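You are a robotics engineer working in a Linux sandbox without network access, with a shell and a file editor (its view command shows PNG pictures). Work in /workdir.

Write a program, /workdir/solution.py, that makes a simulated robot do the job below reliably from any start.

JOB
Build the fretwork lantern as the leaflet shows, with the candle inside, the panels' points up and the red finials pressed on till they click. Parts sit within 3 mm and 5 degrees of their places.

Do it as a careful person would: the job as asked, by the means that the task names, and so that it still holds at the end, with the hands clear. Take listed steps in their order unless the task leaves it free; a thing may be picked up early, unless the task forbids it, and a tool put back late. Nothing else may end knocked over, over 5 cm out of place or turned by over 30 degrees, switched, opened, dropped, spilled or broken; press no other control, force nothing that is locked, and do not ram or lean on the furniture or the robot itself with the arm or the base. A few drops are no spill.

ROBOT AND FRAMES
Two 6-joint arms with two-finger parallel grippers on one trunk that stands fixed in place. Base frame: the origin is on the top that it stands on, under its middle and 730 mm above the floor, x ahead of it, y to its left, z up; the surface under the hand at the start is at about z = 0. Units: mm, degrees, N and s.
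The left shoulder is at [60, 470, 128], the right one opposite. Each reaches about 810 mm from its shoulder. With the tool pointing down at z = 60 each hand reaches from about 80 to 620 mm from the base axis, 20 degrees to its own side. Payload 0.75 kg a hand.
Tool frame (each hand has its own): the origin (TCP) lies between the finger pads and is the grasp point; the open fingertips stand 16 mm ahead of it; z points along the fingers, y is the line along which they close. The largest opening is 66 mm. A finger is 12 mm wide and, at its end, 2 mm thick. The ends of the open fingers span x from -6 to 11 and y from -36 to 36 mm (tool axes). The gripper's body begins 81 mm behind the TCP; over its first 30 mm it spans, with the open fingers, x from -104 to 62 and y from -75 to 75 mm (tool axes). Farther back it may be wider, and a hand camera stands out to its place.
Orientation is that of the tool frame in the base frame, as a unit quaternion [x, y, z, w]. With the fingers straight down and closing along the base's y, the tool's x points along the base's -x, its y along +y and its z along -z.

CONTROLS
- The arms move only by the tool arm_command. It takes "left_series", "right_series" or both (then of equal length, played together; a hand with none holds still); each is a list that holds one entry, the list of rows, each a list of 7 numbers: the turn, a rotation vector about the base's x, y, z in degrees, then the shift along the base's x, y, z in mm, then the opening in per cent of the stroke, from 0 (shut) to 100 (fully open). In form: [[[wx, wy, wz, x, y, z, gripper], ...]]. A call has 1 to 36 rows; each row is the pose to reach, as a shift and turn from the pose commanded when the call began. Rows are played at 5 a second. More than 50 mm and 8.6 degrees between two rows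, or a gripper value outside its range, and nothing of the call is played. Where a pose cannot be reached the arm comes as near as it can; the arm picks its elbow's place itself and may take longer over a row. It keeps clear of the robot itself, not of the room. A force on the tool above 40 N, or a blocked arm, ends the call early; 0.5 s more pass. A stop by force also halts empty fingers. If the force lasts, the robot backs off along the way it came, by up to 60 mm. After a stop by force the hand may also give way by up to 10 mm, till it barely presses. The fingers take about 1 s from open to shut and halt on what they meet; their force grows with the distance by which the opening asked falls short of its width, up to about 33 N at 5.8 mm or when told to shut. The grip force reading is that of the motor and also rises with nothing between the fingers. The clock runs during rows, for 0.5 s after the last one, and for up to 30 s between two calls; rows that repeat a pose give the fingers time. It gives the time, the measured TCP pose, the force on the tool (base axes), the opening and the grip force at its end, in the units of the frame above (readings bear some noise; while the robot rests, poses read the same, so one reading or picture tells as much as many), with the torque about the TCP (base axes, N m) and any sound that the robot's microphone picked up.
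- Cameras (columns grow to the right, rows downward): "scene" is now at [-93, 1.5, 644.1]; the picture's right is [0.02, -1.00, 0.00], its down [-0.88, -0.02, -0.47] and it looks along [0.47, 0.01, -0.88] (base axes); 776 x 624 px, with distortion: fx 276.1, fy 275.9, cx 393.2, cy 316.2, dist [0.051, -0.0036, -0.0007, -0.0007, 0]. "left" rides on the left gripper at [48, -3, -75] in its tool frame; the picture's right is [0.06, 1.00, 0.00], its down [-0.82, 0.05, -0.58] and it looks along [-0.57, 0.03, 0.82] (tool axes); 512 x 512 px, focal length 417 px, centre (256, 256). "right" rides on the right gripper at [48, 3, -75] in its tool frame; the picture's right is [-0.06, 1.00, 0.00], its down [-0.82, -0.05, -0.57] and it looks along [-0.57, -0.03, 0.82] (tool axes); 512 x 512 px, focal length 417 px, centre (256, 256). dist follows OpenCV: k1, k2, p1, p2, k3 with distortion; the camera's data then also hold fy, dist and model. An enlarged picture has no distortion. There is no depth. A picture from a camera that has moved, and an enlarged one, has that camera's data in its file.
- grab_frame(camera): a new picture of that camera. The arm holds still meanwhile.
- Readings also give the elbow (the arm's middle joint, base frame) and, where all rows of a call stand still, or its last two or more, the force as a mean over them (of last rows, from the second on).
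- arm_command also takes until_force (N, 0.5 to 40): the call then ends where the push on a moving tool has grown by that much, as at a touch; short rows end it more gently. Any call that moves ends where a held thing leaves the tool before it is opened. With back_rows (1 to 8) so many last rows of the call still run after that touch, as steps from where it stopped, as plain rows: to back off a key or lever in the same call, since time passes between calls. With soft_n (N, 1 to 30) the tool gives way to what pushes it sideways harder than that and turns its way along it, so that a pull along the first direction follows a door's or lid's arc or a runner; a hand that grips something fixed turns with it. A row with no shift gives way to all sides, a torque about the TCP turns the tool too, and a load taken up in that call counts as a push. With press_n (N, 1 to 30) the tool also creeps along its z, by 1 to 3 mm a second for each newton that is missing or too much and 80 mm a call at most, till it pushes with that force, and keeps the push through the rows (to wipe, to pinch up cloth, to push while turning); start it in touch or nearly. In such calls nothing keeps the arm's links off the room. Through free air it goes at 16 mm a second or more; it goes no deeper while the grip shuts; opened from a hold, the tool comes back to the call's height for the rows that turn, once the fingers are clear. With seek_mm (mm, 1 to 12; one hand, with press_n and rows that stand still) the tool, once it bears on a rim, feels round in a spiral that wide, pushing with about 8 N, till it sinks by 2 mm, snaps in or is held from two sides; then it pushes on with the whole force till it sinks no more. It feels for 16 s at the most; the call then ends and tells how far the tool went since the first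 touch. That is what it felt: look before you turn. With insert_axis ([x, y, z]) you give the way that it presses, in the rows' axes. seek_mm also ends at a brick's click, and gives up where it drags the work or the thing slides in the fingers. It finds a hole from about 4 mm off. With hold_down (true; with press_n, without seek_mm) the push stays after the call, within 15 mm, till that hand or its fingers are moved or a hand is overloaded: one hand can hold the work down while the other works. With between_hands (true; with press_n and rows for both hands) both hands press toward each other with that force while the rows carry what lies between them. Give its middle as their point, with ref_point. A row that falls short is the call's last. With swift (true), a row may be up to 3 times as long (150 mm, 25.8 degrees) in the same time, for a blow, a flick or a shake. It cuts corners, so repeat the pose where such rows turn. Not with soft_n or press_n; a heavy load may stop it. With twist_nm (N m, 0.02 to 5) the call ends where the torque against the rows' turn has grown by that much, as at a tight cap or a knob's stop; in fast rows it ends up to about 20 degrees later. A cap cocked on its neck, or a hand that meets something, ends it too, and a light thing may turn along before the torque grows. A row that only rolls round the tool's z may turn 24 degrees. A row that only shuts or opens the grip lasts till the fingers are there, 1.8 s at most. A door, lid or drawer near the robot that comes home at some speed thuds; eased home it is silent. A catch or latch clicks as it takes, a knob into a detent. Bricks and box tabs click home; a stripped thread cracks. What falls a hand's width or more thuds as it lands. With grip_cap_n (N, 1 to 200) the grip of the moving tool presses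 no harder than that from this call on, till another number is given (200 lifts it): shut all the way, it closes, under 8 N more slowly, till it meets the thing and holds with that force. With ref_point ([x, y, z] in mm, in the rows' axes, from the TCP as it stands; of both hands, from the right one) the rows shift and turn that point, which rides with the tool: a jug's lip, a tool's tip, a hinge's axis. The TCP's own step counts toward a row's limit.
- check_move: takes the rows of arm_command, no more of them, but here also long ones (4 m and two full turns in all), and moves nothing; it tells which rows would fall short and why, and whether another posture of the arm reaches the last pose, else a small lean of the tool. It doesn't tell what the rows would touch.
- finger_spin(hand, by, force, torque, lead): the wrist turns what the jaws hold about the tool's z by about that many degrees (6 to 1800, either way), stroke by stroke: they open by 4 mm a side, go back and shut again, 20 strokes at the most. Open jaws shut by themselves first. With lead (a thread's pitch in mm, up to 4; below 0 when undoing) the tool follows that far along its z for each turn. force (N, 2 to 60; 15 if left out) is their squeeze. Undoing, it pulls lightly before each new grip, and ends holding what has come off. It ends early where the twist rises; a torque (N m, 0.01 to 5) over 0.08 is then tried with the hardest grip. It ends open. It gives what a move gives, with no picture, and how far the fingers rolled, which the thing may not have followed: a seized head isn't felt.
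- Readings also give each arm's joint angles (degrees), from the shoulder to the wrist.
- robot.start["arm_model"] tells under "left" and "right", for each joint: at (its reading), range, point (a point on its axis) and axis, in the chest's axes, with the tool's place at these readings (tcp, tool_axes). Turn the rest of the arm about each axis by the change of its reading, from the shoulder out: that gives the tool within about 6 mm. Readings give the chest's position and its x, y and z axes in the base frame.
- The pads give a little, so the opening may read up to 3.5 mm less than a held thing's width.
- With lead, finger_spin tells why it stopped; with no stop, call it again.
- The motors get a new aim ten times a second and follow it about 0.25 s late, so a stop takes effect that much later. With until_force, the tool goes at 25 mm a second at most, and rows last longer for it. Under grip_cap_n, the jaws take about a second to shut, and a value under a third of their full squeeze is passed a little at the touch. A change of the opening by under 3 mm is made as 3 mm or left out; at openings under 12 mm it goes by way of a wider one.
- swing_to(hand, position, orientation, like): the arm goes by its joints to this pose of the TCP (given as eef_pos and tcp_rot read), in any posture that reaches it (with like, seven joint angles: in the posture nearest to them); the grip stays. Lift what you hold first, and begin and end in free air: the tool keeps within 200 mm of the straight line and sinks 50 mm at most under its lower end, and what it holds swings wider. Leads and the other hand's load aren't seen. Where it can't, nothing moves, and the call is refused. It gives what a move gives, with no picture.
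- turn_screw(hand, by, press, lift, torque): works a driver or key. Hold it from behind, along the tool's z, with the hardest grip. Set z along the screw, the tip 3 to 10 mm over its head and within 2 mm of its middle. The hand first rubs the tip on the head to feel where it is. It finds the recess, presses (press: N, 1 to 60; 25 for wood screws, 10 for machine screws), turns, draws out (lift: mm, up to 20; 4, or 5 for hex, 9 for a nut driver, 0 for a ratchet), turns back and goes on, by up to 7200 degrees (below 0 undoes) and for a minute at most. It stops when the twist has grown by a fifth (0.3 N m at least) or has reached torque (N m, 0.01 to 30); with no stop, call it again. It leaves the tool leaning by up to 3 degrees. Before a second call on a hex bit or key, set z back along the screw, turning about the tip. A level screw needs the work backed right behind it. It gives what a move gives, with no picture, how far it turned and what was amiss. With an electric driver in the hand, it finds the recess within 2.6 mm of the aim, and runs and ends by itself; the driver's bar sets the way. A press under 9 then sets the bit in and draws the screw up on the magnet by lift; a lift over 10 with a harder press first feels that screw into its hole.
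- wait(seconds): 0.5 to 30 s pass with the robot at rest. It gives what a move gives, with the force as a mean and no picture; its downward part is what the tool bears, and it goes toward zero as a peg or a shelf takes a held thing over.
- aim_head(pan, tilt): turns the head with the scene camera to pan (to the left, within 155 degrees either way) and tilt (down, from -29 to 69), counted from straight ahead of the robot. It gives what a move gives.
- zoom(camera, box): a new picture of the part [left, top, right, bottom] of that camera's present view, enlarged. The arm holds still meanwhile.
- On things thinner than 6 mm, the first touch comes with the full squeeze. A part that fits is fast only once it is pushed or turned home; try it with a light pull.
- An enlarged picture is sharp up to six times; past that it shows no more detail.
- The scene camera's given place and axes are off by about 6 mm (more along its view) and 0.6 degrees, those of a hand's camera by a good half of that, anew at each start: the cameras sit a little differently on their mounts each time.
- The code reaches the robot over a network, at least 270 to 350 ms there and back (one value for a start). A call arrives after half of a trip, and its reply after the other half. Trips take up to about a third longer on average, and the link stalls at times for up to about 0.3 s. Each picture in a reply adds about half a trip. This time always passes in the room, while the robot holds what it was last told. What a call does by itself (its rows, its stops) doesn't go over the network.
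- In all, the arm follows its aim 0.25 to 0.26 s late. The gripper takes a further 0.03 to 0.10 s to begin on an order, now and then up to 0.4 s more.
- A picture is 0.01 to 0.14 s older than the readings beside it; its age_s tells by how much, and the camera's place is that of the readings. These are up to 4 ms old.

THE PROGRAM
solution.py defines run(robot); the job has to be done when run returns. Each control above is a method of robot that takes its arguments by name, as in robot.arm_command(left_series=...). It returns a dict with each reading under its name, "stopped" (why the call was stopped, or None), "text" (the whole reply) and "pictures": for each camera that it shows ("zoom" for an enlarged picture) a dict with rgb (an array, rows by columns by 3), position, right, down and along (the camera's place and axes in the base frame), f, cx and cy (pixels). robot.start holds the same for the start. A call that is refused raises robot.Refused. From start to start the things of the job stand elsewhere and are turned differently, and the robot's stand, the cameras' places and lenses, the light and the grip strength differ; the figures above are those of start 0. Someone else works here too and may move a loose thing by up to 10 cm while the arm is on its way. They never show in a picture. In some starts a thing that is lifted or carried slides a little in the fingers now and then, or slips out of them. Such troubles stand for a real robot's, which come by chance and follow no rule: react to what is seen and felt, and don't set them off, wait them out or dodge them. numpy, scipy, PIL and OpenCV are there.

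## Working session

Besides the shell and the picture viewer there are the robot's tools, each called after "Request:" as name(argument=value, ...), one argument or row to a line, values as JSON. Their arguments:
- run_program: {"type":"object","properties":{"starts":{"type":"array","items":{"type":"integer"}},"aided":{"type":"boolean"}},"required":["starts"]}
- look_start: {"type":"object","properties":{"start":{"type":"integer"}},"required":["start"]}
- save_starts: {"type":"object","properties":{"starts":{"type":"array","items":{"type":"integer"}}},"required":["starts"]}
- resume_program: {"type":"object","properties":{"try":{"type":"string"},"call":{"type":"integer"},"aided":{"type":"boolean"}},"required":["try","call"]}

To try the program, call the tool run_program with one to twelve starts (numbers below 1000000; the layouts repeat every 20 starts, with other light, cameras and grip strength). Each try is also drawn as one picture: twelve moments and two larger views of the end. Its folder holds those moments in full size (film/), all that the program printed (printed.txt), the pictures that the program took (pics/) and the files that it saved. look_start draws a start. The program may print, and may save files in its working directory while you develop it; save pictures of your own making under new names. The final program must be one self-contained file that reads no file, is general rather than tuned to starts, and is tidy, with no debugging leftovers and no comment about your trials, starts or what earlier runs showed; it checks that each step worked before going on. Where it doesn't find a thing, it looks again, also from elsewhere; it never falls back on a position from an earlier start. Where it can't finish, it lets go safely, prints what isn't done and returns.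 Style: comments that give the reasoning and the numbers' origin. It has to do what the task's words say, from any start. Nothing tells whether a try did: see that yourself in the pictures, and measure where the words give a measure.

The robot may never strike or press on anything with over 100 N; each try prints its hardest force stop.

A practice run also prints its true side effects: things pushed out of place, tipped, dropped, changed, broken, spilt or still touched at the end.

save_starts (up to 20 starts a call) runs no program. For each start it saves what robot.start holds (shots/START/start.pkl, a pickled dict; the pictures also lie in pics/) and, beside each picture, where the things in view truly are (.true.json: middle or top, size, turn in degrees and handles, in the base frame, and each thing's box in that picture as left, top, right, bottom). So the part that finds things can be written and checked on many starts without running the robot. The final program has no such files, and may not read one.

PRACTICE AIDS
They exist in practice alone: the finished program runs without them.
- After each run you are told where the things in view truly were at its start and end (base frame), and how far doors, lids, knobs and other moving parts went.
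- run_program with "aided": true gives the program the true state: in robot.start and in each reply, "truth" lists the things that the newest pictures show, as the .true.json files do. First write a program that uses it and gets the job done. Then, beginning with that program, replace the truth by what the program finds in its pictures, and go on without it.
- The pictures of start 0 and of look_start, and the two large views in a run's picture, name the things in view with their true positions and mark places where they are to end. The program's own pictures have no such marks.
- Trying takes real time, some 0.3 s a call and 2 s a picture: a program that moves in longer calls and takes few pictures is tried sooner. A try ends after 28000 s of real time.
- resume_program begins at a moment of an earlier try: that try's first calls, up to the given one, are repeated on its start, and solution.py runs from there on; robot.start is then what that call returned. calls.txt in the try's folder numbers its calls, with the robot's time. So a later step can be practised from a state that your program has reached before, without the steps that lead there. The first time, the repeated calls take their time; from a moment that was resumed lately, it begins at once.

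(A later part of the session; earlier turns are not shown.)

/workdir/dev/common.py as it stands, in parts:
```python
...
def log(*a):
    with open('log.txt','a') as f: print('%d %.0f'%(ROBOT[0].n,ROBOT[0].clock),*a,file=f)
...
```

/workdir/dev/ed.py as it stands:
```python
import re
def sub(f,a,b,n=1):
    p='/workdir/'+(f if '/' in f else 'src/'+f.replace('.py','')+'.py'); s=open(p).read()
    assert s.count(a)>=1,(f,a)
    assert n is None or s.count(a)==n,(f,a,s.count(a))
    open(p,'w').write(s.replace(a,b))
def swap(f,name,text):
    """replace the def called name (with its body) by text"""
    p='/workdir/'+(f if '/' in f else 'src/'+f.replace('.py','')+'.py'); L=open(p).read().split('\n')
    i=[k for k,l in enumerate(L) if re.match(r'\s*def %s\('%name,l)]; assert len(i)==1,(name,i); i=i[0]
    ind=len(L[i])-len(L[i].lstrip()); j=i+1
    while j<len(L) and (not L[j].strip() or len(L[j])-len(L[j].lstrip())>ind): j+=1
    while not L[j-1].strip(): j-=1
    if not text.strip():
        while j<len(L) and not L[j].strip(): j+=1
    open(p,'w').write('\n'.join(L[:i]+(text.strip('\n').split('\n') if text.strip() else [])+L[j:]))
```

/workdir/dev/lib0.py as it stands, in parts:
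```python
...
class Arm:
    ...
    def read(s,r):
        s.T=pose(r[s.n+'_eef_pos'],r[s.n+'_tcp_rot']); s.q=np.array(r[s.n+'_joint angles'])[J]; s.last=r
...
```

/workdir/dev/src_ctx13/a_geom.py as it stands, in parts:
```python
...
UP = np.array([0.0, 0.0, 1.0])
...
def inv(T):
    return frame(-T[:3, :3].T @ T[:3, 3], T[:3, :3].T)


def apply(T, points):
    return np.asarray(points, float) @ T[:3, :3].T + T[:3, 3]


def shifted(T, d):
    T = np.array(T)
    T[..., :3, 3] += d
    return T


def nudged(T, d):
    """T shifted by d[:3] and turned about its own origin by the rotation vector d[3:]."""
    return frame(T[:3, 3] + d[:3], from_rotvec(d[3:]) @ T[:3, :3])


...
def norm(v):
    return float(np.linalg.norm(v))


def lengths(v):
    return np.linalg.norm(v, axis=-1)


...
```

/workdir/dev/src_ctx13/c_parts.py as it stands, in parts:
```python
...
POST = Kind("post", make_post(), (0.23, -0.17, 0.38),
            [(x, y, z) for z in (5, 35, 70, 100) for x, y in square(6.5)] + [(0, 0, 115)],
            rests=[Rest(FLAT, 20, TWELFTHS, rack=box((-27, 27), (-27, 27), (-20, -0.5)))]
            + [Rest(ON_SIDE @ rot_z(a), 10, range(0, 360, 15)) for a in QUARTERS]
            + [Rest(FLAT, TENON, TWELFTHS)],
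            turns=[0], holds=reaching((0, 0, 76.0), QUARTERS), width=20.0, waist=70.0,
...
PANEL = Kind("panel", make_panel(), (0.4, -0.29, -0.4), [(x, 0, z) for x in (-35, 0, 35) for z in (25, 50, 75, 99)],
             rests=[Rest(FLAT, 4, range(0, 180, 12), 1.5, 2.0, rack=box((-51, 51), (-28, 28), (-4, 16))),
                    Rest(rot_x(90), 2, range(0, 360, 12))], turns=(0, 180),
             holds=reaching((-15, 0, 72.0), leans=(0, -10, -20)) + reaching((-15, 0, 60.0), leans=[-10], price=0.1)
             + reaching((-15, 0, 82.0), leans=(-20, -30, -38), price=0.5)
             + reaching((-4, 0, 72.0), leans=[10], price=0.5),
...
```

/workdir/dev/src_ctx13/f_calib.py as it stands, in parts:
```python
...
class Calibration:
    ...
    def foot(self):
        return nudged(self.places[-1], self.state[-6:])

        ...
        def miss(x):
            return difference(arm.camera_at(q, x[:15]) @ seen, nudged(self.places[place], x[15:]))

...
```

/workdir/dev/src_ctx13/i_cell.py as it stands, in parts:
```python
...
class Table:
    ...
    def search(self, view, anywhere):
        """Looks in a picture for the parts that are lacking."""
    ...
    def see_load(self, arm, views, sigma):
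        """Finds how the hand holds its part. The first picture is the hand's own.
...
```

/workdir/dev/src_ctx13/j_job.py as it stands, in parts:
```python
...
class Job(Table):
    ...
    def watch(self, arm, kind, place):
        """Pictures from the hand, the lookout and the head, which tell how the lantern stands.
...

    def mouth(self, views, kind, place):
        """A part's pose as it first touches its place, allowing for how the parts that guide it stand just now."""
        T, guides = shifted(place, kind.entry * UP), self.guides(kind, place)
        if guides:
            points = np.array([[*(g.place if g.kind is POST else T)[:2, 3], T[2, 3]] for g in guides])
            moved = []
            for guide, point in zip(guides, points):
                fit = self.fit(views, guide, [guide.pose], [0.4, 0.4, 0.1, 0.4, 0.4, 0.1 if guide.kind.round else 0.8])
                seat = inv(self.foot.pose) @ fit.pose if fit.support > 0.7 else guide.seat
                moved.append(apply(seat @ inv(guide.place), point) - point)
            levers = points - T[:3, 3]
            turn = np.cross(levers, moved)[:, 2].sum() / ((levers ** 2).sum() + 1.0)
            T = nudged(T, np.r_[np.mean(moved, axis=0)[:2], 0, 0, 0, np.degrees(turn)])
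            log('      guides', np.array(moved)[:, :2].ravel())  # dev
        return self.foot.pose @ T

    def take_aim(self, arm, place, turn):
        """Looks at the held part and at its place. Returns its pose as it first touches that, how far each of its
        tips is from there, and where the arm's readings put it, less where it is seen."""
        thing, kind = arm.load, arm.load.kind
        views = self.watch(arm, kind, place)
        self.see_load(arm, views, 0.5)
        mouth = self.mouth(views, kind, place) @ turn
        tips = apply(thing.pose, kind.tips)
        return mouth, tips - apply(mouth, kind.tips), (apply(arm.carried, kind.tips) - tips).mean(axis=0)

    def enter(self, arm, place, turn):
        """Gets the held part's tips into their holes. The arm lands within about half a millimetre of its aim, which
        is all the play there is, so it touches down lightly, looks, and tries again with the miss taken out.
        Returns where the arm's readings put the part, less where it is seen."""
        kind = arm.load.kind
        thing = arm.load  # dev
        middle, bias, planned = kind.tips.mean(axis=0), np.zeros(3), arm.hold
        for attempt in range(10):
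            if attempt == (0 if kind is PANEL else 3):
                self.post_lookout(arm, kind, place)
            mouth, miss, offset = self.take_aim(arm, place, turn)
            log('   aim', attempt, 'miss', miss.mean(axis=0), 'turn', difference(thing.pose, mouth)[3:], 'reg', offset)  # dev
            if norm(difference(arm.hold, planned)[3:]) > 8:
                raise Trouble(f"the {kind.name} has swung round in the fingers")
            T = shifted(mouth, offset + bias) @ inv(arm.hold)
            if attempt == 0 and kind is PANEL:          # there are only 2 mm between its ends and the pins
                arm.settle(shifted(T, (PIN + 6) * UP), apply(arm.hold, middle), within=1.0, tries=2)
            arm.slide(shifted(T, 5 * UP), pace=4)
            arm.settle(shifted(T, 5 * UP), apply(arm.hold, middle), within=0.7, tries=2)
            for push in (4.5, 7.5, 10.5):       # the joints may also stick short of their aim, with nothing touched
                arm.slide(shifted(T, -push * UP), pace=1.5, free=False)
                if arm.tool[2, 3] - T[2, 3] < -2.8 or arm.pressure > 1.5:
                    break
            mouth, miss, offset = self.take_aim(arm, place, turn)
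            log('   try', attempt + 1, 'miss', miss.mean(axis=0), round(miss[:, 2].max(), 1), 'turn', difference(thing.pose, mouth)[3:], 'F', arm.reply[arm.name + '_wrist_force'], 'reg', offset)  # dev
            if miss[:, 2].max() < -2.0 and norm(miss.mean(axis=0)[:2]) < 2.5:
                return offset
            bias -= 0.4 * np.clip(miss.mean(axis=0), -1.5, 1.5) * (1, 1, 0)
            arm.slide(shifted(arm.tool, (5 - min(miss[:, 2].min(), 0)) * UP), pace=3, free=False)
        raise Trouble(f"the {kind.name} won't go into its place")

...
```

```bash
cd /workdir && grep -n "take_aim\|self.mouth" src/*.py dev/*.py | cut -c1-160 && cat > /tmp/e1.py <<'E'
exec(open('dev/ed.py').read())
f='src/j_job.py'
swap(f,'mouth','''    def mouth(self, views, kind, place):
        """A part's pose as it first touches its place, allowing for how the parts that guide it stand just now;
        and how far these have been pushed apart, each from their middle."""
        T, guides, splay = shifted(place, kind.entry * UP), self.guides(kind, place), 0.0
        if guides:
            points = np.array([[*(g.place if g.kind is POST else T)[:2, 3], T[2, 3]] for g in guides])
            moved = []
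            for guide, point in zip(guides, points):
                fit = self.fit(views, guide, [guide.pose], [0.4, 0.4, 0.1, 0.4, 0.4, 0.1 if guide.kind.round else 0.8])
                seat = inv(self.foot.pose) @ fit.pose if fit.support > 0.7 else guide.seat
                moved.append(apply(seat @ inv(guide.place), point) - point)
            levers = points - T[:3, 3]
            turn = np.cross(levers, moved)[:, 2].sum() / ((levers ** 2).sum() + 1.0)
            T = nudged(T, np.r_[np.mean(moved, axis=0)[:2], 0, 0, 0, np.degrees(turn)])
            splay = lengths((moved - np.mean(moved, axis=0))[:, :2]).max()
            log('      guides', np.array(moved)[:, :2].ravel())  # dev
        return self.foot.pose @ T, splay
''')
swap(f,'take_aim','''    def take_aim(self, arm, place, turn):
        """Looks at the held part and at its place. Returns its pose as it first touches that, the guides' splay,
        how far each of its tips is from there, and where the arm's readings put it, less where it is seen."""
        thing, kind = arm.load, arm.load.kind
        views = self.watch(arm, kind, place)
        self.see_load(arm, views, 0.5)
        mouth, splay = self.mouth(views, kind, place)
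        tips = apply(thing.pose, kind.tips)
        offset = (apply(arm.carried, kind.tips) - tips).mean(axis=0)
        return mouth @ turn, splay, tips - apply(mouth @ turn, kind.tips), offset
''')
sub(f,'''            mouth, miss, offset = self.take_aim(arm, place, turn)
            log('   aim',''','''            mouth, _, miss, offset = self.take_aim(arm, place, turn)
            log('   aim',''')
sub(f,'''            mouth, miss, offset = self.take_aim(arm, place, turn)
            log('   try',''','''            _, splay, miss, offset = self.take_aim(arm, place, turn)
            mouth = _  # dev
            log('   try',''')
sub(f,'''            if miss[:, 2].max() < -2.0 and norm(miss.mean(axis=0)[:2]) < 2.5:
''','''            # A panel reaches only 4.4 mm into each groove: where one end pushes its post over, the other slips out.
            if miss[:, 2].max() < -2.0 and norm(miss.mean(axis=0)[:2]) + (splay if kind is PANEL else 0) < 2.7:
''')
E
python3 /tmp/e1.py && python3 dev/build.py && python3 dev/lint.py -a; sed -n 262,335p src/j_job.py
```

```text
src/j_job.py:282:    def take_aim(self, arm, place, turn):
src/j_job.py:288:        mouth = self.mouth(views, kind, place) @ turn
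src/j_job.py:302:            mouth, miss, offset = self.take_aim(arm, place, turn)
src/j_job.py:315:            mouth, miss, offset = self.take_aim(arm, place, turn)
dev/final_ctx11a.py:2080:    def take_aim(self, arm, place, turn):
dev/final_ctx11a.py:2086:        mouth = self.mouth(views, kind, place) @ turn
dev/final_ctx11a.py:2099:            mouth, miss, offset = self.take_aim(arm, place, turn)
dev/final_ctx11a.py:2111:            mouth, miss, offset = self.take_aim(arm, place, turn)
2417 lines
attribute? 137 hull.equations
attribute? 138 hull.simplices
attribute? 2389 contextlib.suppress
attribute? 137 hull.equations
unused: []
long: []
            view.correct(self.foot.pose @ inv(fit.pose))
        views[0].slack = 16 * fits[0].covariance[:3, :3]        # a fit to a few edges is four times worse than it says
        return views

    def mouth(self, views, kind, place):
        """A part's pose as it first touches its place, allowing for how the parts that guide it stand just now;
        and how far these have been pushed apart, each from their middle."""
        T, guides, splay = shifted(place, kind.entry * UP), self.guides(kind, place), 0.0
        if guides:
            points = np.array([[*(g.place if g.kind is POST else T)[:2, 3], T[2, 3]] for g in guides])
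            moved = []
            for guide, point in zip(guides, points):
                fit = self.fit(views, guide, [guide.pose], [0.4, 0.4, 0.1, 0.4, 0.4, 0.1 if guide.kind.round else 0.8])
                seat = inv(self.foot.pose) @ fit.pose if fit.support > 0.7 else guide.seat
                moved.append(apply(seat @ inv(guide.place), point) - point)
            levers = points - T[:3, 3]
            turn = np.cross(levers, moved)[:, 2].sum() / ((levers ** 2).sum() + 1.0)
            T = nudged(T, np.r_[np.mean(moved, axis=0)[:2], 0, 0, 0, np.degrees(turn)])
            splay = lengths((moved - np.mean(moved, axis=0))[:, :2]).max()
            log('      guides', np.array(moved)[:, :2].ravel())  # dev
        return self.foot.pose @ T, splay

    def take_aim(self, arm, place, turn):
        """Looks at the held part and at its place. Returns its pose as it first touches that, the guides' splay,
        how far each of its tips is from there, and where the arm's readings put it, less where it is seen."""
        thing, kind = arm.load, arm.load.kind
        views = self.watch(arm, kind, place)
        self.see_load(arm, views, 0.5)
        mouth, splay = self.mouth(views, kind, place)
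        tips = apply(thing.pose, kind.tips)
        offset = (apply(arm.carried, kind.tips) - tips).mean(axis=0)
        return mouth @ turn, splay, tips - apply(mouth @ turn, kind.tips), offset

    def enter(self, arm, place, turn):
        """Gets the held part's tips into their holes. The arm lands within about half a millimetre of its aim, which
        is all the play there is, so it touches down lightly, looks, and tries again with the miss taken out.
        Returns where the arm's readings put the part, less where it is seen."""
        kind = arm.load.kind
        thing = arm.load  # dev
        middle, bias, planned = kind.tips.mean(axis=0), np.zeros(3), arm.hold
        for attempt in range(10):
            if attempt == (0 if kind is PANEL else 3):
                self.post_lookout(arm, kind, place)
            mouth, _, miss, offset = self.take_aim(arm, place, turn)
            log('   aim', attempt, 'miss', miss.mean(axis=0), 'turn', difference(thing.pose, mouth)[3:], 'reg', offset)  # dev
            if norm(difference(arm.hold, planned)[3:]) > 8:
                raise Trouble(f"the {kind.name} has swung round in the fingers")
            T = shifted(mouth, offset + bias) @ inv(arm.hold)
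            if attempt == 0 and kind is PANEL:          # there are only 2 mm between its ends and the pins
                arm.settle(shifted(T, (PIN + 6) * UP), apply(arm.hold, middle), within=1.0, tries=2)
            arm.slide(shifted(T, 5 * UP), pace=4)
            arm.settle(shifted(T, 5 * UP), apply(arm.hold, middle), within=0.7, tries=2)
            for push in (4.5, 7.5, 10.5):       # the joints may also stick short of their aim, with nothing touched
                arm.slide(shifted(T, -push * UP), pace=1.5, free=False)
                if arm.tool[2, 3] - T[2, 3] < -2.8 or arm.pressure > 1.5:
                    break
            _, splay, miss, offset = self.take_aim(arm, place, turn)
            mouth = _  # dev
            log('   try', attempt + 1, 'miss', miss.mean(axis=0), round(miss[:, 2].max(), 1), 'turn', difference(thing.pose, mouth)[3:], 'F', arm.reply[arm.name + '_wrist_force'], 'reg', offset)  # dev
            # A panel reaches only 4.4 mm into each groove: where one end pushes its post over, the other slips out.
            if miss[:, 2].max() < -2.0 and norm(miss.mean(axis=0)[:2]) + (splay if kind is PANEL else 0) < 2.7:
                return offset
            bias -= 0.4 * np.clip(miss.mean(axis=0), -1.5, 1.5) * (1, 1, 0)
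            arm.slide(shifted(arm.tool, (5 - min(miss[:, 2].min(), 0)) * UP), pace=3, free=False)
        raise Trouble(f"the {kind.name} won't go into its place")

    def lower(self, arm, place, goal):
        """Lowers the part to the goal in stages, each checked, and leans on it with 5 to 10 N if it sticks.
        The soft arm presses with about 0.7 N for each millimetre by which its aim lies beyond."""
        thing, kind = arm.load, arm.load.kind
        for stage in np.r_[np.arange(arm.carried[2, 3] - goal[2, 3] - 14, 10, -28), 0]:
            near = stage + (4.0 if stage else 2.0 + kind.proud)
            for push in (0.0 if stage else 3.0, 8.0, 14.0):
                arm.slide(shifted(goal, (stage - push) * UP) @ inv(arm.hold), pace=3, free=False)
```

```bash
cd /workdir && for s in 1004 1010 1006; do echo == $s; grep -n "TROUBLE" runs/058_start$s/log.txt | cut -c1-200; done
```

```text
== 1004
55:107 278 TROUBLE the cup isn't where it was
59:119 304 TROUBLE the cup isn't where it was
63:131 334 TROUBLE the cup isn't where it was
67:143 366 TROUBLE the cup isn't where it was
81:176 444 TROUBLE the lantern isn't where it was
== 1010
306:498 1119 TROUBLE the finial isn't where it was
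332:549 1236 TROUBLE the right arm was stopped: out of reach
337:568 1271 TROUBLE the right arm was stopped: out of reach
343:586 1308 TROUBLE the right arm was stopped: out of reach
== 1006
275:433 1001 TROUBLE the right arm can't reach that far
277:442 1003 TROUBLE the finial can't be put in its place as it is held
```

```bash
cd /workdir && cat > /tmp/gd3.py <<'E'
import re,glob,sys,numpy as np,collections
def vec(s): return np.array([float(x) for x in s.split()])
A=[];P=[]
for f in sorted(glob.glob('runs/0[45]*_start*/log.txt')):
    if int(f[5:8])<45: continue
    L=open(f).read().split('\n')
    kind=None; g=None; last=None
    for i,l in enumerate(L):
        m=re.match(r'\d+ \d+ (\w+) (direct|RELAY)',l)
        if m: kind=m.group(1); g=None; last=None
        if kind!='panel': continue
        m=re.search(r'guides \[(.*?)\]',l)
        if m: g=vec(m.group(1)).reshape(-1,2)
        if g is None: continue
        sp=np.hypot(*(g-g.mean(0)).T).max()
        if re.search(r'\d+\s+aim \d',l):
            A.append(sp)
            if last is not None and last>1: P.append((f[5:-8],round(last,2),round(sp,2)))
        if re.search(r'\d+\s+try \d',l): last=sp
print(len(A),np.percentile(A,[50,90,99,100]).round(2)); print(P)
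E
python3 /tmp/gd3.py; dev/lg 058 1004 44 86 all | cut -c1-200
```

```text
451 [0.13 0.35 0.98 1.29]
[('045_start73', np.float64(1.37), np.float64(0.87)), ('045_start78', np.float64(1.76), np.float64(0.12)), ('045_start90', np.float64(1.57), np.float64(0.08)), ('045_start90', np.float64(1.74), np.float64(0.16)), ('045_start90', np.float64(1.4), np.float64(1.0)), ('045_start90', np.float64(1.08), np.float64(0.75)), ('045_start90', np.float64(1.2), np.float64(0.04)), ('045_start90', np.float64(1.58), np.float64(0.05)), ('045_start90', np.float64(1.43), np.float64(0.06)), ('045_start90', np.float64(1.01), np.float64(0.07)), ('045_start90', np.float64(1.29), np.float64(0.02)), ('045_start90', np.float64(1.01), np.float64(0.02)), ('045_start90', np.float64(1.3), np.float64(1.06)), ('045_start90', np.float64(1.27), np.float64(0.1)), ('045_start90', np.float64(1.27), np.float64(0.16)), ('045_start90', np.float64(1.27), np.float64(0.14)), ('045_start99', np.float64(1.71), np.float64(0.24)), ('048_start90', np.float64(1.07), np.float64(0.21)), ('051_start102', np.float64(1.08), np.float64(0.85)), ('051_start104', np.float64(1.06), np.float64(0.16)), ('051_start105', np.float64(1.78), np.float64(0.09)), ('051_start105', np.float64(1.75), np.float64(0.06)), ('051_start107', np.float64(1.26), np.float64(0.98)), ('054_start15', np.float64(1.59), np.float64(0.98)), ('054_start15', np.float64(1.32), np.float64(0.89)), ('054_start15', np.float64(1.32), np.float64(0.9)), ('054_start15', np.float64(1.0), np.float64(0.93)), ('054_start15', np.float64(1.03), np.float64(0.49)), ('055_start121', np.float64(1.23), np.float64(0.11)), ('055_start134', np.float64(1.62), np.float64(0.35)), ('055_start139', np.float64(1.45), np.float64(0.62)), ('056_start149', np.float64(2.02), np.float64(0.19)),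 ('057_start156', np.float64(1.09), np.float64(0.32)), ('057_start159', np.float64(1.36), np.float64(0.28)), ('058_start1007', np.float64(1.49), np.float64(0.95))]
52 146 calibrated [270.9, 0.3, -0.1, 0.1, 0.0, -5.7] [3.98 6.74 6.95 0.4 -0.25 -0.48] [10, 8] [0.52 -0.25 0.13 -0.57 -0.13 0.18 -1.02 -1.67 -2.89 0.05 -0.15 0.02 0.29 0.46 0.21] [0.3 0.26 -0.01 -1.82 
52 146 checkpoint find_foot0
59 146 found post 0 [171.3, 335.8, 20.0, 0.1, -0.1, -0.3]
59 146 found post 0 [171.3, 282.0, 19.9, -0.0, -0.3, 90.4]
59 146 found post 0 [170.9, 173.7, 20.1, 0.1, -0.2, -0.0]
59 146 found post 0 [171.3, 228.1, 20.0, 0.4, -0.0, -90.4]
59 146 found panel 0 [299.9, 268.5, 4.2, 2.1, 0.5, 0.1]
59 146 found panel 0 [298.7, 168.4, 4.3, 2.1, 0.8, 0.0]
59 146 found panel 0 [300.6, 318.8, 4.0, -2.7, 0.4, 0.1]
59 146 found panel 0 [298.4, 217.9, 4.5, 1.8, 1.0, 0.2]
59 146 found roof 0 [345.5, -156.4, 11.0, 0.0, 0.0, -0.2]
59 146 found cowl 0 [450.3, -299.7, -0.3, 0.0, 0.1, -0.0]
59 146 found cup 0 [112.7, -346.2, -0.0, 0.3, -0.1, 0.0]
59 146 found candle 0 [201.7, -247.5, -0.2, 0.0, -0.1, -0.0]
59 146 found finial 0 [76.5, -181.5, -0.3, -0.2, -0.1, 0.0]
59 146 found finial 0 [100.3, -286.7, -0.3, -0.5, -0.3, -0.0]
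59 146 found finial 0 [134.2, 0.6, -0.2, 0.0, -0.1, 0.0]
59 146 found finial 0 [150.0, -104.9, -0.2, -0.2, -0.1, 0.0]
59 146 site [280.0, 40.0, 0.0, 0.0, 0.0, 70.0] [inf, 7.6, 17.6] foot [270.9, 0.3, -0.1, 0.1, 0.0, -5.7]
59 146 checkpoint find_kit0
59 146 finial ASIDE right 6.2 lean 20 [134.2, 0.6, -0.2, 0.1, -0.1, -15.0] [290.0, -280.0, 0.0, 0.0, 0.0, 45.0]
61 168 seen 1.0 [0.14 -0.32 -1.29 0.1 -0.02 0. ]
63 173 settle [-0.23 0.61 -0.02] [-0.05 0.2 -0.1 ] [-0.02 0.15 -0.21 0.16 0.16 0.05]
66 177 hold [0.26 -0.4 -1.1 0.51 -0.78 0.09] 20.6
72 191 seen 1.0 [-0.01 -0.1 -1.7 0.11 0.02 0. ]
72 191 foot direct right 0.0 lean 0 [270.9, 0.3, -0.1, 0.0, 0.1, -95.7] [280.0, 40.0, 0.0, -0.0, -0.0, -110.0]
74 197 seen 1.0 [0.28 -0.52 0.29 -0.09 0.19 0.07]
76 202 settle [0.65 0.73 -0.49] [0.26 -0.24 -0.19] [0.01 -0.04 0.17 -0.09 -0.47 0.23]
77 204 settle [-0.26 1.02 -0.51] [0.33 -0.06 0.28] [0.04 -0.06 0.21 0.11 -0.47 -0.27]
78 206 settle [0.15 -0.55 -0.82] [-0.11 -0.04 -0.01] [-0.01 0.02 0.12 -0.09 -0.07 0.03]
81 210 hold [-0.05 -0.16 -0.4 0.1 -0.05 0.44] 39.9
```

```bash
cd /workdir && dev/lg 058 1010 296 352 all | cut -c1-200; echo; dev/lg 058 1006 262 285 all | cut -c1-200
```

```text
296 654 reg 0.85/338 [-0.28 -0.04 -0.06] 0.89/675 [-0.17 0.04 0.49] 0.91/961 [-0.12 0.04 0.32]
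296 654 guides [0.02 0.18 0.18 -0.15]
296 654 aim 1 miss [3.4 -3.92 4.49] turn [-0.36 -1.03 -0.12] reg [-0.01 0.02 -0.15]
297 658 settle [-0.72 -1.57 -0.99] [0.11 -0.17 -0.17] [0.27 0.26 -0.26 -0.22 -0.01 0.07]
298 660 settle [-0.35 -0.97 -2.59] [0.03 -0.11 -0.09] [0.15 0.03 0.44 -0.12 -0.51 -0.03]
303 665 reg 0.82/335 [-0.29 -0.04 0.71] 0.94/670 [-0.17 -0.44 1.27] 0.86/942 [-0.17 0.08 0.49]
303 665 reconciled [-1.14 -0.55 0.42] 0.95 0.81
303 665 guides [0.06 0.54 0.15 0.24]
303 665 try 2 miss [0.59 -1.2 -3.74] -3.6 turn [-0.28 -0.09 0.02] F [2.5, -1.5, 0.5] reg [0.73 0.78 0.38]
304 671 lower 87 0.0 [-0.21 -1.52 88.87 -0.44 -0.13 -0.26] [0.7, -1.9, 0.6]
305 675 lower 59 0.0 [0.78 0.02 58.6 -0.07 -0.09 -0.01] [0.6, -1.8, -0.3]
306 678 lower 31 0.0 [-0.55 -1.36 33.5 -0.32 -0.15 -0. ] [1.2, -0.1, -0.7]
307 683 lower 0 3.0 [-0.28 -0.5 -0.54 -0.16 -0. -0.09] [-1.1, 0.1, -0.3]
312 687 reg 0.87/345 [-0.15 -0.21 -0.42] 0.88/660 [-0.22 0.17 0.43] 0.92/804 [-0.24 -0.02 0.73]
312 687 left at 0.93 115 [0.82 0.47 -0.29 -0.16 0.2 -0.03] 3
312 687 checkpoint install7
312 687 panel direct left 0.4 lean 10 [311.8, 265.7, 5.8, 2.1, 0.7, -0.4] [285.9, 82.6, 22.0, 0.0, 0.0, -20.3]
315 702 seen 0.95 [0.36 0.2 -1.28 0.09 0.74 -0.36]
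317 708 settle [-1.36 0.73 0.24] [0.2 0.34 -0.1 ] [0.02 -0.01 0.02 0.02 0.38 -0.06]
318 710 settle [0.24 -0.36 -0.26] [-0.05 -0.06 0.05] [0.02 0.04 -0. 0.02 -0.12 0.04]
321 714 hold [-0.39 0.05 0.22 0.09 -0.48 0. ] 2.9
322 720 lookout -1.76 [-69.53 -313.28 103.47] 32
326 726 reg 0.89/400 [-0.16 0.39 1.08] 0.89/735 [-0.53 -0.94 0.5 ] 0.90/923 [-0.12 0.02 0.3 ]
326 726 guides [0.15 -0.06 0.23 0.26]
326 726 aim 0 miss [1.15 -1.23 29.04] turn [-0.08 -0.61 0.34] reg [-0.42 0.05 1.2 ]
326 726 settle [1.15 -1.23 2.04] [0.05 -0.69 0.37] [0.29 0.1 -0.62 -0.53 0.12 0.59]
327 730 settle [-0.64 0.69 0.58] [0.12 0.02 -0.14] [0.05 -0.07 0. -0.06 0.19 -0.08]
329 735 settle [1.75 0.15 -0.27] [-0.1 -0.24 -0.02] [-0.1 -0.05 0.1 -0.18 -0.25 -0.17]
330 737 settle [0.18 -0.09 0.15] [-0.14 0.08 -0.08] [-0.09 -0.04 0.03 0.12 -0.05 -0.17]
335 742 reg 0.81/275 [-0.3 0.19 0.29] 0.87/703 [-0.56 -0.99 0.6 ] 0.91/884 [-0.16 -0.01 0.43]
335 742 guides [0.18 -0.03 0.24 0.23]
335 742 try 1 miss [-0.23 -0.31 -6.49] -6.4 turn [-0.1 0.15 0.01] F [0.4, -0.9, 0.4] reg [-0.41 -0.04 0.38]
336 748 lower 85 0.0 [0.85 -0.99 85.87 -0.16 -0.09 0.01] [1.6, -2.2, 0.9]
337 752 lower 57 0.0 [0.69 -1.17 56.46 -0.19 -0.14 -0.07] [1.1, -1.9, 0.3]
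338 755 lower 29 0.0 [0.22 -0.41 29.69 0.01 0.02 -0.13] [-0.1, 0.4, -0.5]
339 759 lower 0 3.0 [-0.04 -0.9 -1.13 -0.13 0.08 0.17] [-0.4, -1.4, 6.7]
344 763 reg 0.85/314 [-0.26 -0.3 -0.45] 0.87/681 [-0.62 -1.1 0.57] 0.91/756 [-0.21 -0.01 0.65]
344 763 left at 0.91 128 [0.17 0.52 -0.3 -0.09 0.2 0.02] 3
344 763 checkpoint install8
344 763 panel direct left 0.4 lean 10 [311.5, 216.1, 5.3, 2.3, 0.6, -0.5] [226.8, 55.4, 22.0, -0.0, -0.0, -110.3]
347 775 seen 1.0 [-0.04 -0.1 -0.75 0.08 0.83 -0.37]
349 780 settle [0.97 -1.54 0.09] [-0.26 -0.15 -0.36] [0.06 0.13 -0.24 0.04 -0.14 -0.34]
350 782 settle [0.71 -0.48 0.69] [-0.1 -0.26 0.23] [0.02 -0.1 -0.04 -0.06 -0.14 0.26]
351 784 settle [-1.72 1.4 -1.48] [0.35 0.34 -0.24] [0.06 0.08 0.27 -0.06 0.16 -0.14]
352 786 settle [-0.32 0.07 0.45] [-0.11 -0.03 -0.13] [0.01 -0.14 0.1 0.04 -0.04 -0.14]

266 606 reg 0.93/395 [-0.03 0.09 -0.07] 0.95/737 [-0.15 -0.4 0.06] 0.94/759 [0.28 -0.01 -0.14]
266 606 left at 0.91 171 [-0.07 0.44 -0.18 -0.01 -0.27 -0.12] 3
266 606 checkpoint install7
266 606 panel direct left 0.3 lean 10 [305.8, 273.2, 4.6, 2.0, 0.7, 0.6] [274.4, 86.4, 22.0, 0.0, 0.0, -20.0]
269 621 seen 1.0 [-0.27 -0.52 -0.63 -0.52 0.6 -0.21]
271 627 settle [1.35 -0.93 0.98] [-0.18 -0.07 0.13] [-0.09 0.08 -0.33 0.11 0.09 0. ]
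272 629 settle [2.1 -0.8 2.69] [-0.4 -0.69 0.04] [-0.05 -0.4 -0.18 -0.09 -0.21 0. ]
273 631 settle [0.26 0.43 -0.18] [0.07 -0.03 0. ] [-0.04 0.02 0.01 -0.09 -0.01 0. ]
276 635 hold [0. 0.78 0.16 0.01 -0.2 -0.1 ] 2.8
277 641 lookout -1.81 [-96.79 -328.06 110.8 ] 35
281 647 reg 0.92/421 [0.11 0.54 0.44] 0.78/843 [-0.05 -0.73 0.46] 0.95/911 [0.28 0. -0.19]
281 647 guides [-0.2 0.07 -0.02 0.22]
281 647 aim 0 miss [-0.07 -0.61 28.55] turn [-0.05 -0.46 -0.57] reg [0.03 0.48 0.46]
281 647 settle [-0.07 -0.61 1.55] [-0.01 -0.46 -0.46] [0.31 -0.08 -0.22 -0.43 0.07 -0.22]
282 652 settle [1.19 -0.31 -0.38] [-0.07 -0.17 0.09] [-0.04 0.02 0.03 -0.12 -0.2 0. ]
284 656 settle [1.02 -1.56 0.31] [-0.26 -0.24 0.22] [0.03 0.03 -0.14 -0.04 -0.26 0.22]
285 658 settle [0.02 0.08 -0.86] [0.09 0. 0.01] [0.02 0.05 0.08 -0.04 -0.06 0.02]
```

```bash
cd /workdir && sed -n 40,86p runs/058_start1004/log.txt | grep -v settle | cut -c1-190; echo; sed -n 303,352p runs/058_start1010/log.txt | grep -v settle | cut -c1-190; echo; sed -n 268,285p runs/058_start1006/log.txt | grep -v settle| cut -c1-190
```

```text
66 177    hold [ 0.26 -0.4  -1.1   0.51 -0.78  0.09] 20.6
72 191    seen 1.0 [-0.01 -0.1  -1.7   0.11  0.02  0.  ]
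72 191 foot direct right 0.0 lean 0 [270.9, 0.3, -0.1, 0.0, 0.1, -95.7] [280.0, 40.0, 0.0, -0.0, -0.0, -110.0]
74 197    seen 1.0 [ 0.28 -0.52  0.29 -0.09  0.19  0.07]
81 210    hold [-0.05 -0.16 -0.4   0.1  -0.05  0.44] 39.9
87 222    seen 1.0 [ 0.06 -0.03  0.66  0.    0.27  0.02]
105 269 calibrated [280.1, 41.0, -0.1, -0.0, 0.1, -110.1] [-0.56  0.25  0.21 -0.02  0.02  0.05] [12, 13] [ 0.5  -0.23  0.14 -0.57 -0.14  0.08 -1.01 -1.57 -3.03  0.06 -0.15  0.02  0.4   0.02 
105 269 site [280.1, 41.0, -0.1, -0.0, 0.1, -110.1] [4.9, 6.6, 16.6] foot [280.1, 41.0, -0.1, -0.0, 0.1, -110.1]
105 269 checkpoint place_foot0
105 269 cup direct right 3.1 lean 30 [112.7, -346.2, -0.0, 0.3, -0.2, 60.0] [280.1, 41.0, 18.6, 0.0, 0.0, -35.1]
107 278    seen 0.0 [0. 0. 0. 0. 0. 0.]
107 278 TROUBLE the cup isn't where it was
117 290    lantern 1.0 249 [ 0.08 -0.07  0.02 -0.   -0.01  0.01]
117 290    found cup 0 [55.0, -308.9, -0.4, 0.2, 0.0, 0.0]
119 304    seen 0.65 [-0.71  0.6  -0.14 -0.12  0.45  0.  ]
119 304 TROUBLE the cup isn't where it was
129 321    lantern 1.0 249 [ 0.08 -0.07  0.02 -0.   -0.01  0.01]
129 321    found cup 0 [55.0, -308.8, -0.4, 0.3, -0.0, 0.0]
131 334    seen 0.63 [-0.95  0.81 -0.38  0.49  0.45  0.  ]
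131 334 TROUBLE the cup isn't where it was
141 353    lantern 1.0 249 [ 0.08 -0.07  0.02 -0.   -0.01  0.01]
141 353    found cup 0 [55.0, -308.9, -0.5, 0.2, 0.0, 0.0]
143 366    seen 0.68 [-0.8   0.81 -0.07  0.33  0.19  0.  ]
143 366 TROUBLE the cup isn't where it was
153 382    lantern 1.0 249 [ 0.08 -0.07  0.02 -0.   -0.01  0.01]
153 382    found cup 0 [55.0, -308.9, -0.4, 0.2, 0.0, 0.0]
155 396    seen 0.84 [-1.17  0.58 -0.14 -0.06  1.07  0.  ]
155 396    refound cup 2 0 [53.9, -308.3, -0.5, 0.1, 1.0, -0.0]
155 396 cup direct right 2.7 lean 30 [53.9, -308.3, -0.5, 0.4, 0.9, 45.0] [280.1, 41.0, 18.6, 0.0, 0.0, -35.1]
157 409    seen 0.83 [ 0.23 -0.26 -0.29 -0.77  0.08  0.  ]
162 419    hold [ 0.2  -0.02 -0.32 -0.03 -0.12 -0.09] 43.7
165 426    aim 0 miss [-0.18 -2.94  3.7 ] turn [-1.38 -0.49  0.02] reg [-0.1  -0.25 -0.34]
171 436    try 1 miss [-0.23 -0.65 -4.79] -4.8 turn [-0.18  0.01  0.05] F [-0.3, -0.4, -1.1] reg [-0.01 -0.31 -0.28]
172 440    lower 0 3.0 [ 0.21  1.26 -0.37  0.34  0.09 -0.01] [-2.5, -2.3, 2.6]
176 444 TROUBLE the lantern isn't where it was
186 454    lantern 0.99 381 [-4.02 -5.53 -0.06 -0.05  0.01 -0.52]
188 454    left at 1.0 147 [-0.4  -0.65  0.5  -0.39 -0.03  0.  ] 2
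188 454 checkpoint install1
188 454 candle direct right 0.0 lean 0 [201.7, -247.5, -0.2, -0.0, -0.1, 60.0] [276.0, 35.2, 20.2, 0.0, 0.0, 69.3]
190 464    seen 0.95 [-0.66  0.1   0.36  0.18  0.26  0.  ]

495 1110 checkpoint install13
495 1110 finial direct right 3.0 lean 30 [24.6, -248.0, -0.4, -0.5, -0.6, -15.0] [242.4, 98.5, 138.8, 0.0, 0.0, -65.2]
498 1119    seen 0.0 [0. 0. 0. 0. 0. 0.]
498 1119 TROUBLE the finial isn't where it was
511 1134    lantern 0.75 766 [ 0.06  0.02 -0.19  0.1  -0.04 -0.06]
511 1134    found finial 0 [11.0, -332.6, -0.4, -0.7, -0.7, 0.0]
513 1147    seen 0.9 [-0.08 -0.91 -0.97 -0.23  0.15 -0.  ]
513 1147    refound finial 2 0 [11.1, -333.3, -1.1, -0.3, 0.2, 0.0]
513 1147 finial direct right 4.2 lean 38 [82.3, -34.7, -0.2, 0.1, -0.1, -45.0] [242.4, 98.5, 138.8, 0.0, 0.0, -50.2]
515 1158    seen 0.99 [ 1.11  0.2  -1.08  0.2  -0.79 -0.  ]
520 1168    hold [-0.45 -0.04 -0.25  0.09  0.23 -0.06] 21.4
523 1174       guides [0.37 0.69]
523 1174    aim 0 miss [1.48 0.6  6.11] turn [-0.73 -0.06 -0.35] reg [-0. -0.  0.]
529 1184       guides [0.24 0.78]
529 1184    try 1 miss [-0.2   0.98 -8.34] -8.3 turn [0.06 0.37 0.04] F [2.7, 3.7, 0.8] reg [0. 0. 0.]
530 1188    lower 0 3.0 [ 0.85  1.12  1.02  0.69 -0.03 -0.13] [0.1, 0.4, 2.2]
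534 1192    left at 0.91 216 [-0.74  0.4   1.21  0.61  0.35 -0.  ] 2
542 1216    ! arm_command None ['heard: snap']
542 1216    press left 9 [-0.66  0.3  -1.53] [-0.02  0.09  0.04] [0.6, 0.9, 9.1]
544 1221 checkpoint install14
544 1221 finial direct right 10.0 lean 38 [11.1, -333.3, -1.1, -0.2, 0.2, 30.0] [210.7, 12.2, 138.8, 0.0, 0.0, -20.2]
547 1231    seen 0.96 [ 0.26 -0.11 -0.34  0.22 -0.66  0.  ]
549 1236    ! arm_command None ["right hand out of reach, approached as far as the arm can: row 4 (row 4: the arm would meet the robot's body; short by 6.0 mm and 0.0 degrees)"]
549 1236 TROUBLE the right arm was stopped: out of reach
563 1251    lantern 0.74 840 [ 0.03  0.02 -0.24  0.13 -0.13  0.03]
563 1251 finial direct right 11.6 lean 45 [11.4, -333.4, -1.4, 0.6, -0.3, -150.0] [210.7, 12.2, 138.8, 0.0, 0.0, 99.8]
566 1266    seen 1.0 [-1.52 -0.85 -0.51 -0.04 -0.02 -0.  ]
568 1271    ! arm_command None ["right hand out of reach, approached as far as the arm can: row 4 (row 4: the arm would meet the robot's body; short by 4.0 mm and 0.0 degrees)"]
568 1271 TROUBLE the right arm was stopped: out of reach
580 1285    lantern 0.73 840 [ 0.03  0.02 -0.23  0.12 -0.12  0.03]
580 1285 finial direct right 12.4 lean 51 [9.8, -334.3, -1.9, 0.6, -0.3, -150.0] [210.7, 12.2, 138.8, 0.0, 0.0, 99.8]
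583 1301    seen 0.94 [-0.17 -0.11  0.12 -0.01 -0.18 -0.  ]
586 1308    ! arm_command None ["right hand out of reach, approached as far as the arm can: row 3 (row 3: the arm would meet the robot's body; short by 3.0 mm and 0.0 degrees)"]
586 1308 TROUBLE the right arm was stopped: out of reach
598 1322    lantern 0.74 840 [ 0.04  0.02 -0.22  0.12 -0.12  0.02]
598 1322 finial direct right 13.1 lean 56 [9.7, -334.4, -1.8, 0.9, -0.4, -150.0] [210.7, 12.2, 138.8, 0.0, 0.0, 114.8]
601 1338    seen 0.92 [-0.42 -0.12  0.08  0.09 -0.2   0.  ]
607 1349    hold [-0.73 -0.06 -1.08 -0.17  0.55  0.5 ] 21.6
610 1357       reconciled [-0.16 -2.2   0.48] 0.9 0.98
610 1357       guides [0.43 0.73]
610 1357    aim 0 miss [-0.21 -3.79  6.22] turn [-0.36  0.04  0.05] reg [-0.11  1.29 -0.66]

429 989    SLID 0.94 [ -0.61   1.19 -10.7    3.87   0.89   0.02]
429 989    hold [ 1.33  0.41 10.4   0.14 -4.19  0.14] 20.4
432 997       guides [-0.75  0.27]
432 997    aim 0 miss [ 0.68  1.42 -4.82] turn [0.39 0.25 0.72] reg [ 0.32  0.35 -0.12]
433 1001 TROUBLE the right arm can't reach that far
442 1003    lantern 0.84 698 [ 0.45 -0.13  0.02  0.05 -0.2   0.33]
442 1003 TROUBLE the finial can't be put in its place as it is held
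451 1010    lantern 0.85 699 [ 0.37 -0.12  0.07  0.07 -0.19  0.33]
457 1028    seen 0.92 [ 0.35 -0.08 -0.85  0.16  0.01 -0.  ]
457 1028 finial direct right 1.3 lean 20 [231.9, -178.8, -1.4, 0.1, -0.1, 89.7] [317.2, 70.5, 138.8, 0.0, 0.0, 69.6]
459 1033    seen 0.89 [-0.25  0.11 -0.22 -0.28 -0.1  -0.  ]
465 1044    hold [ 0.03  0.45 -0.74 -0.2  -0.39  0.08] 21.6
468 1050       guides [0.13 1.08]
```

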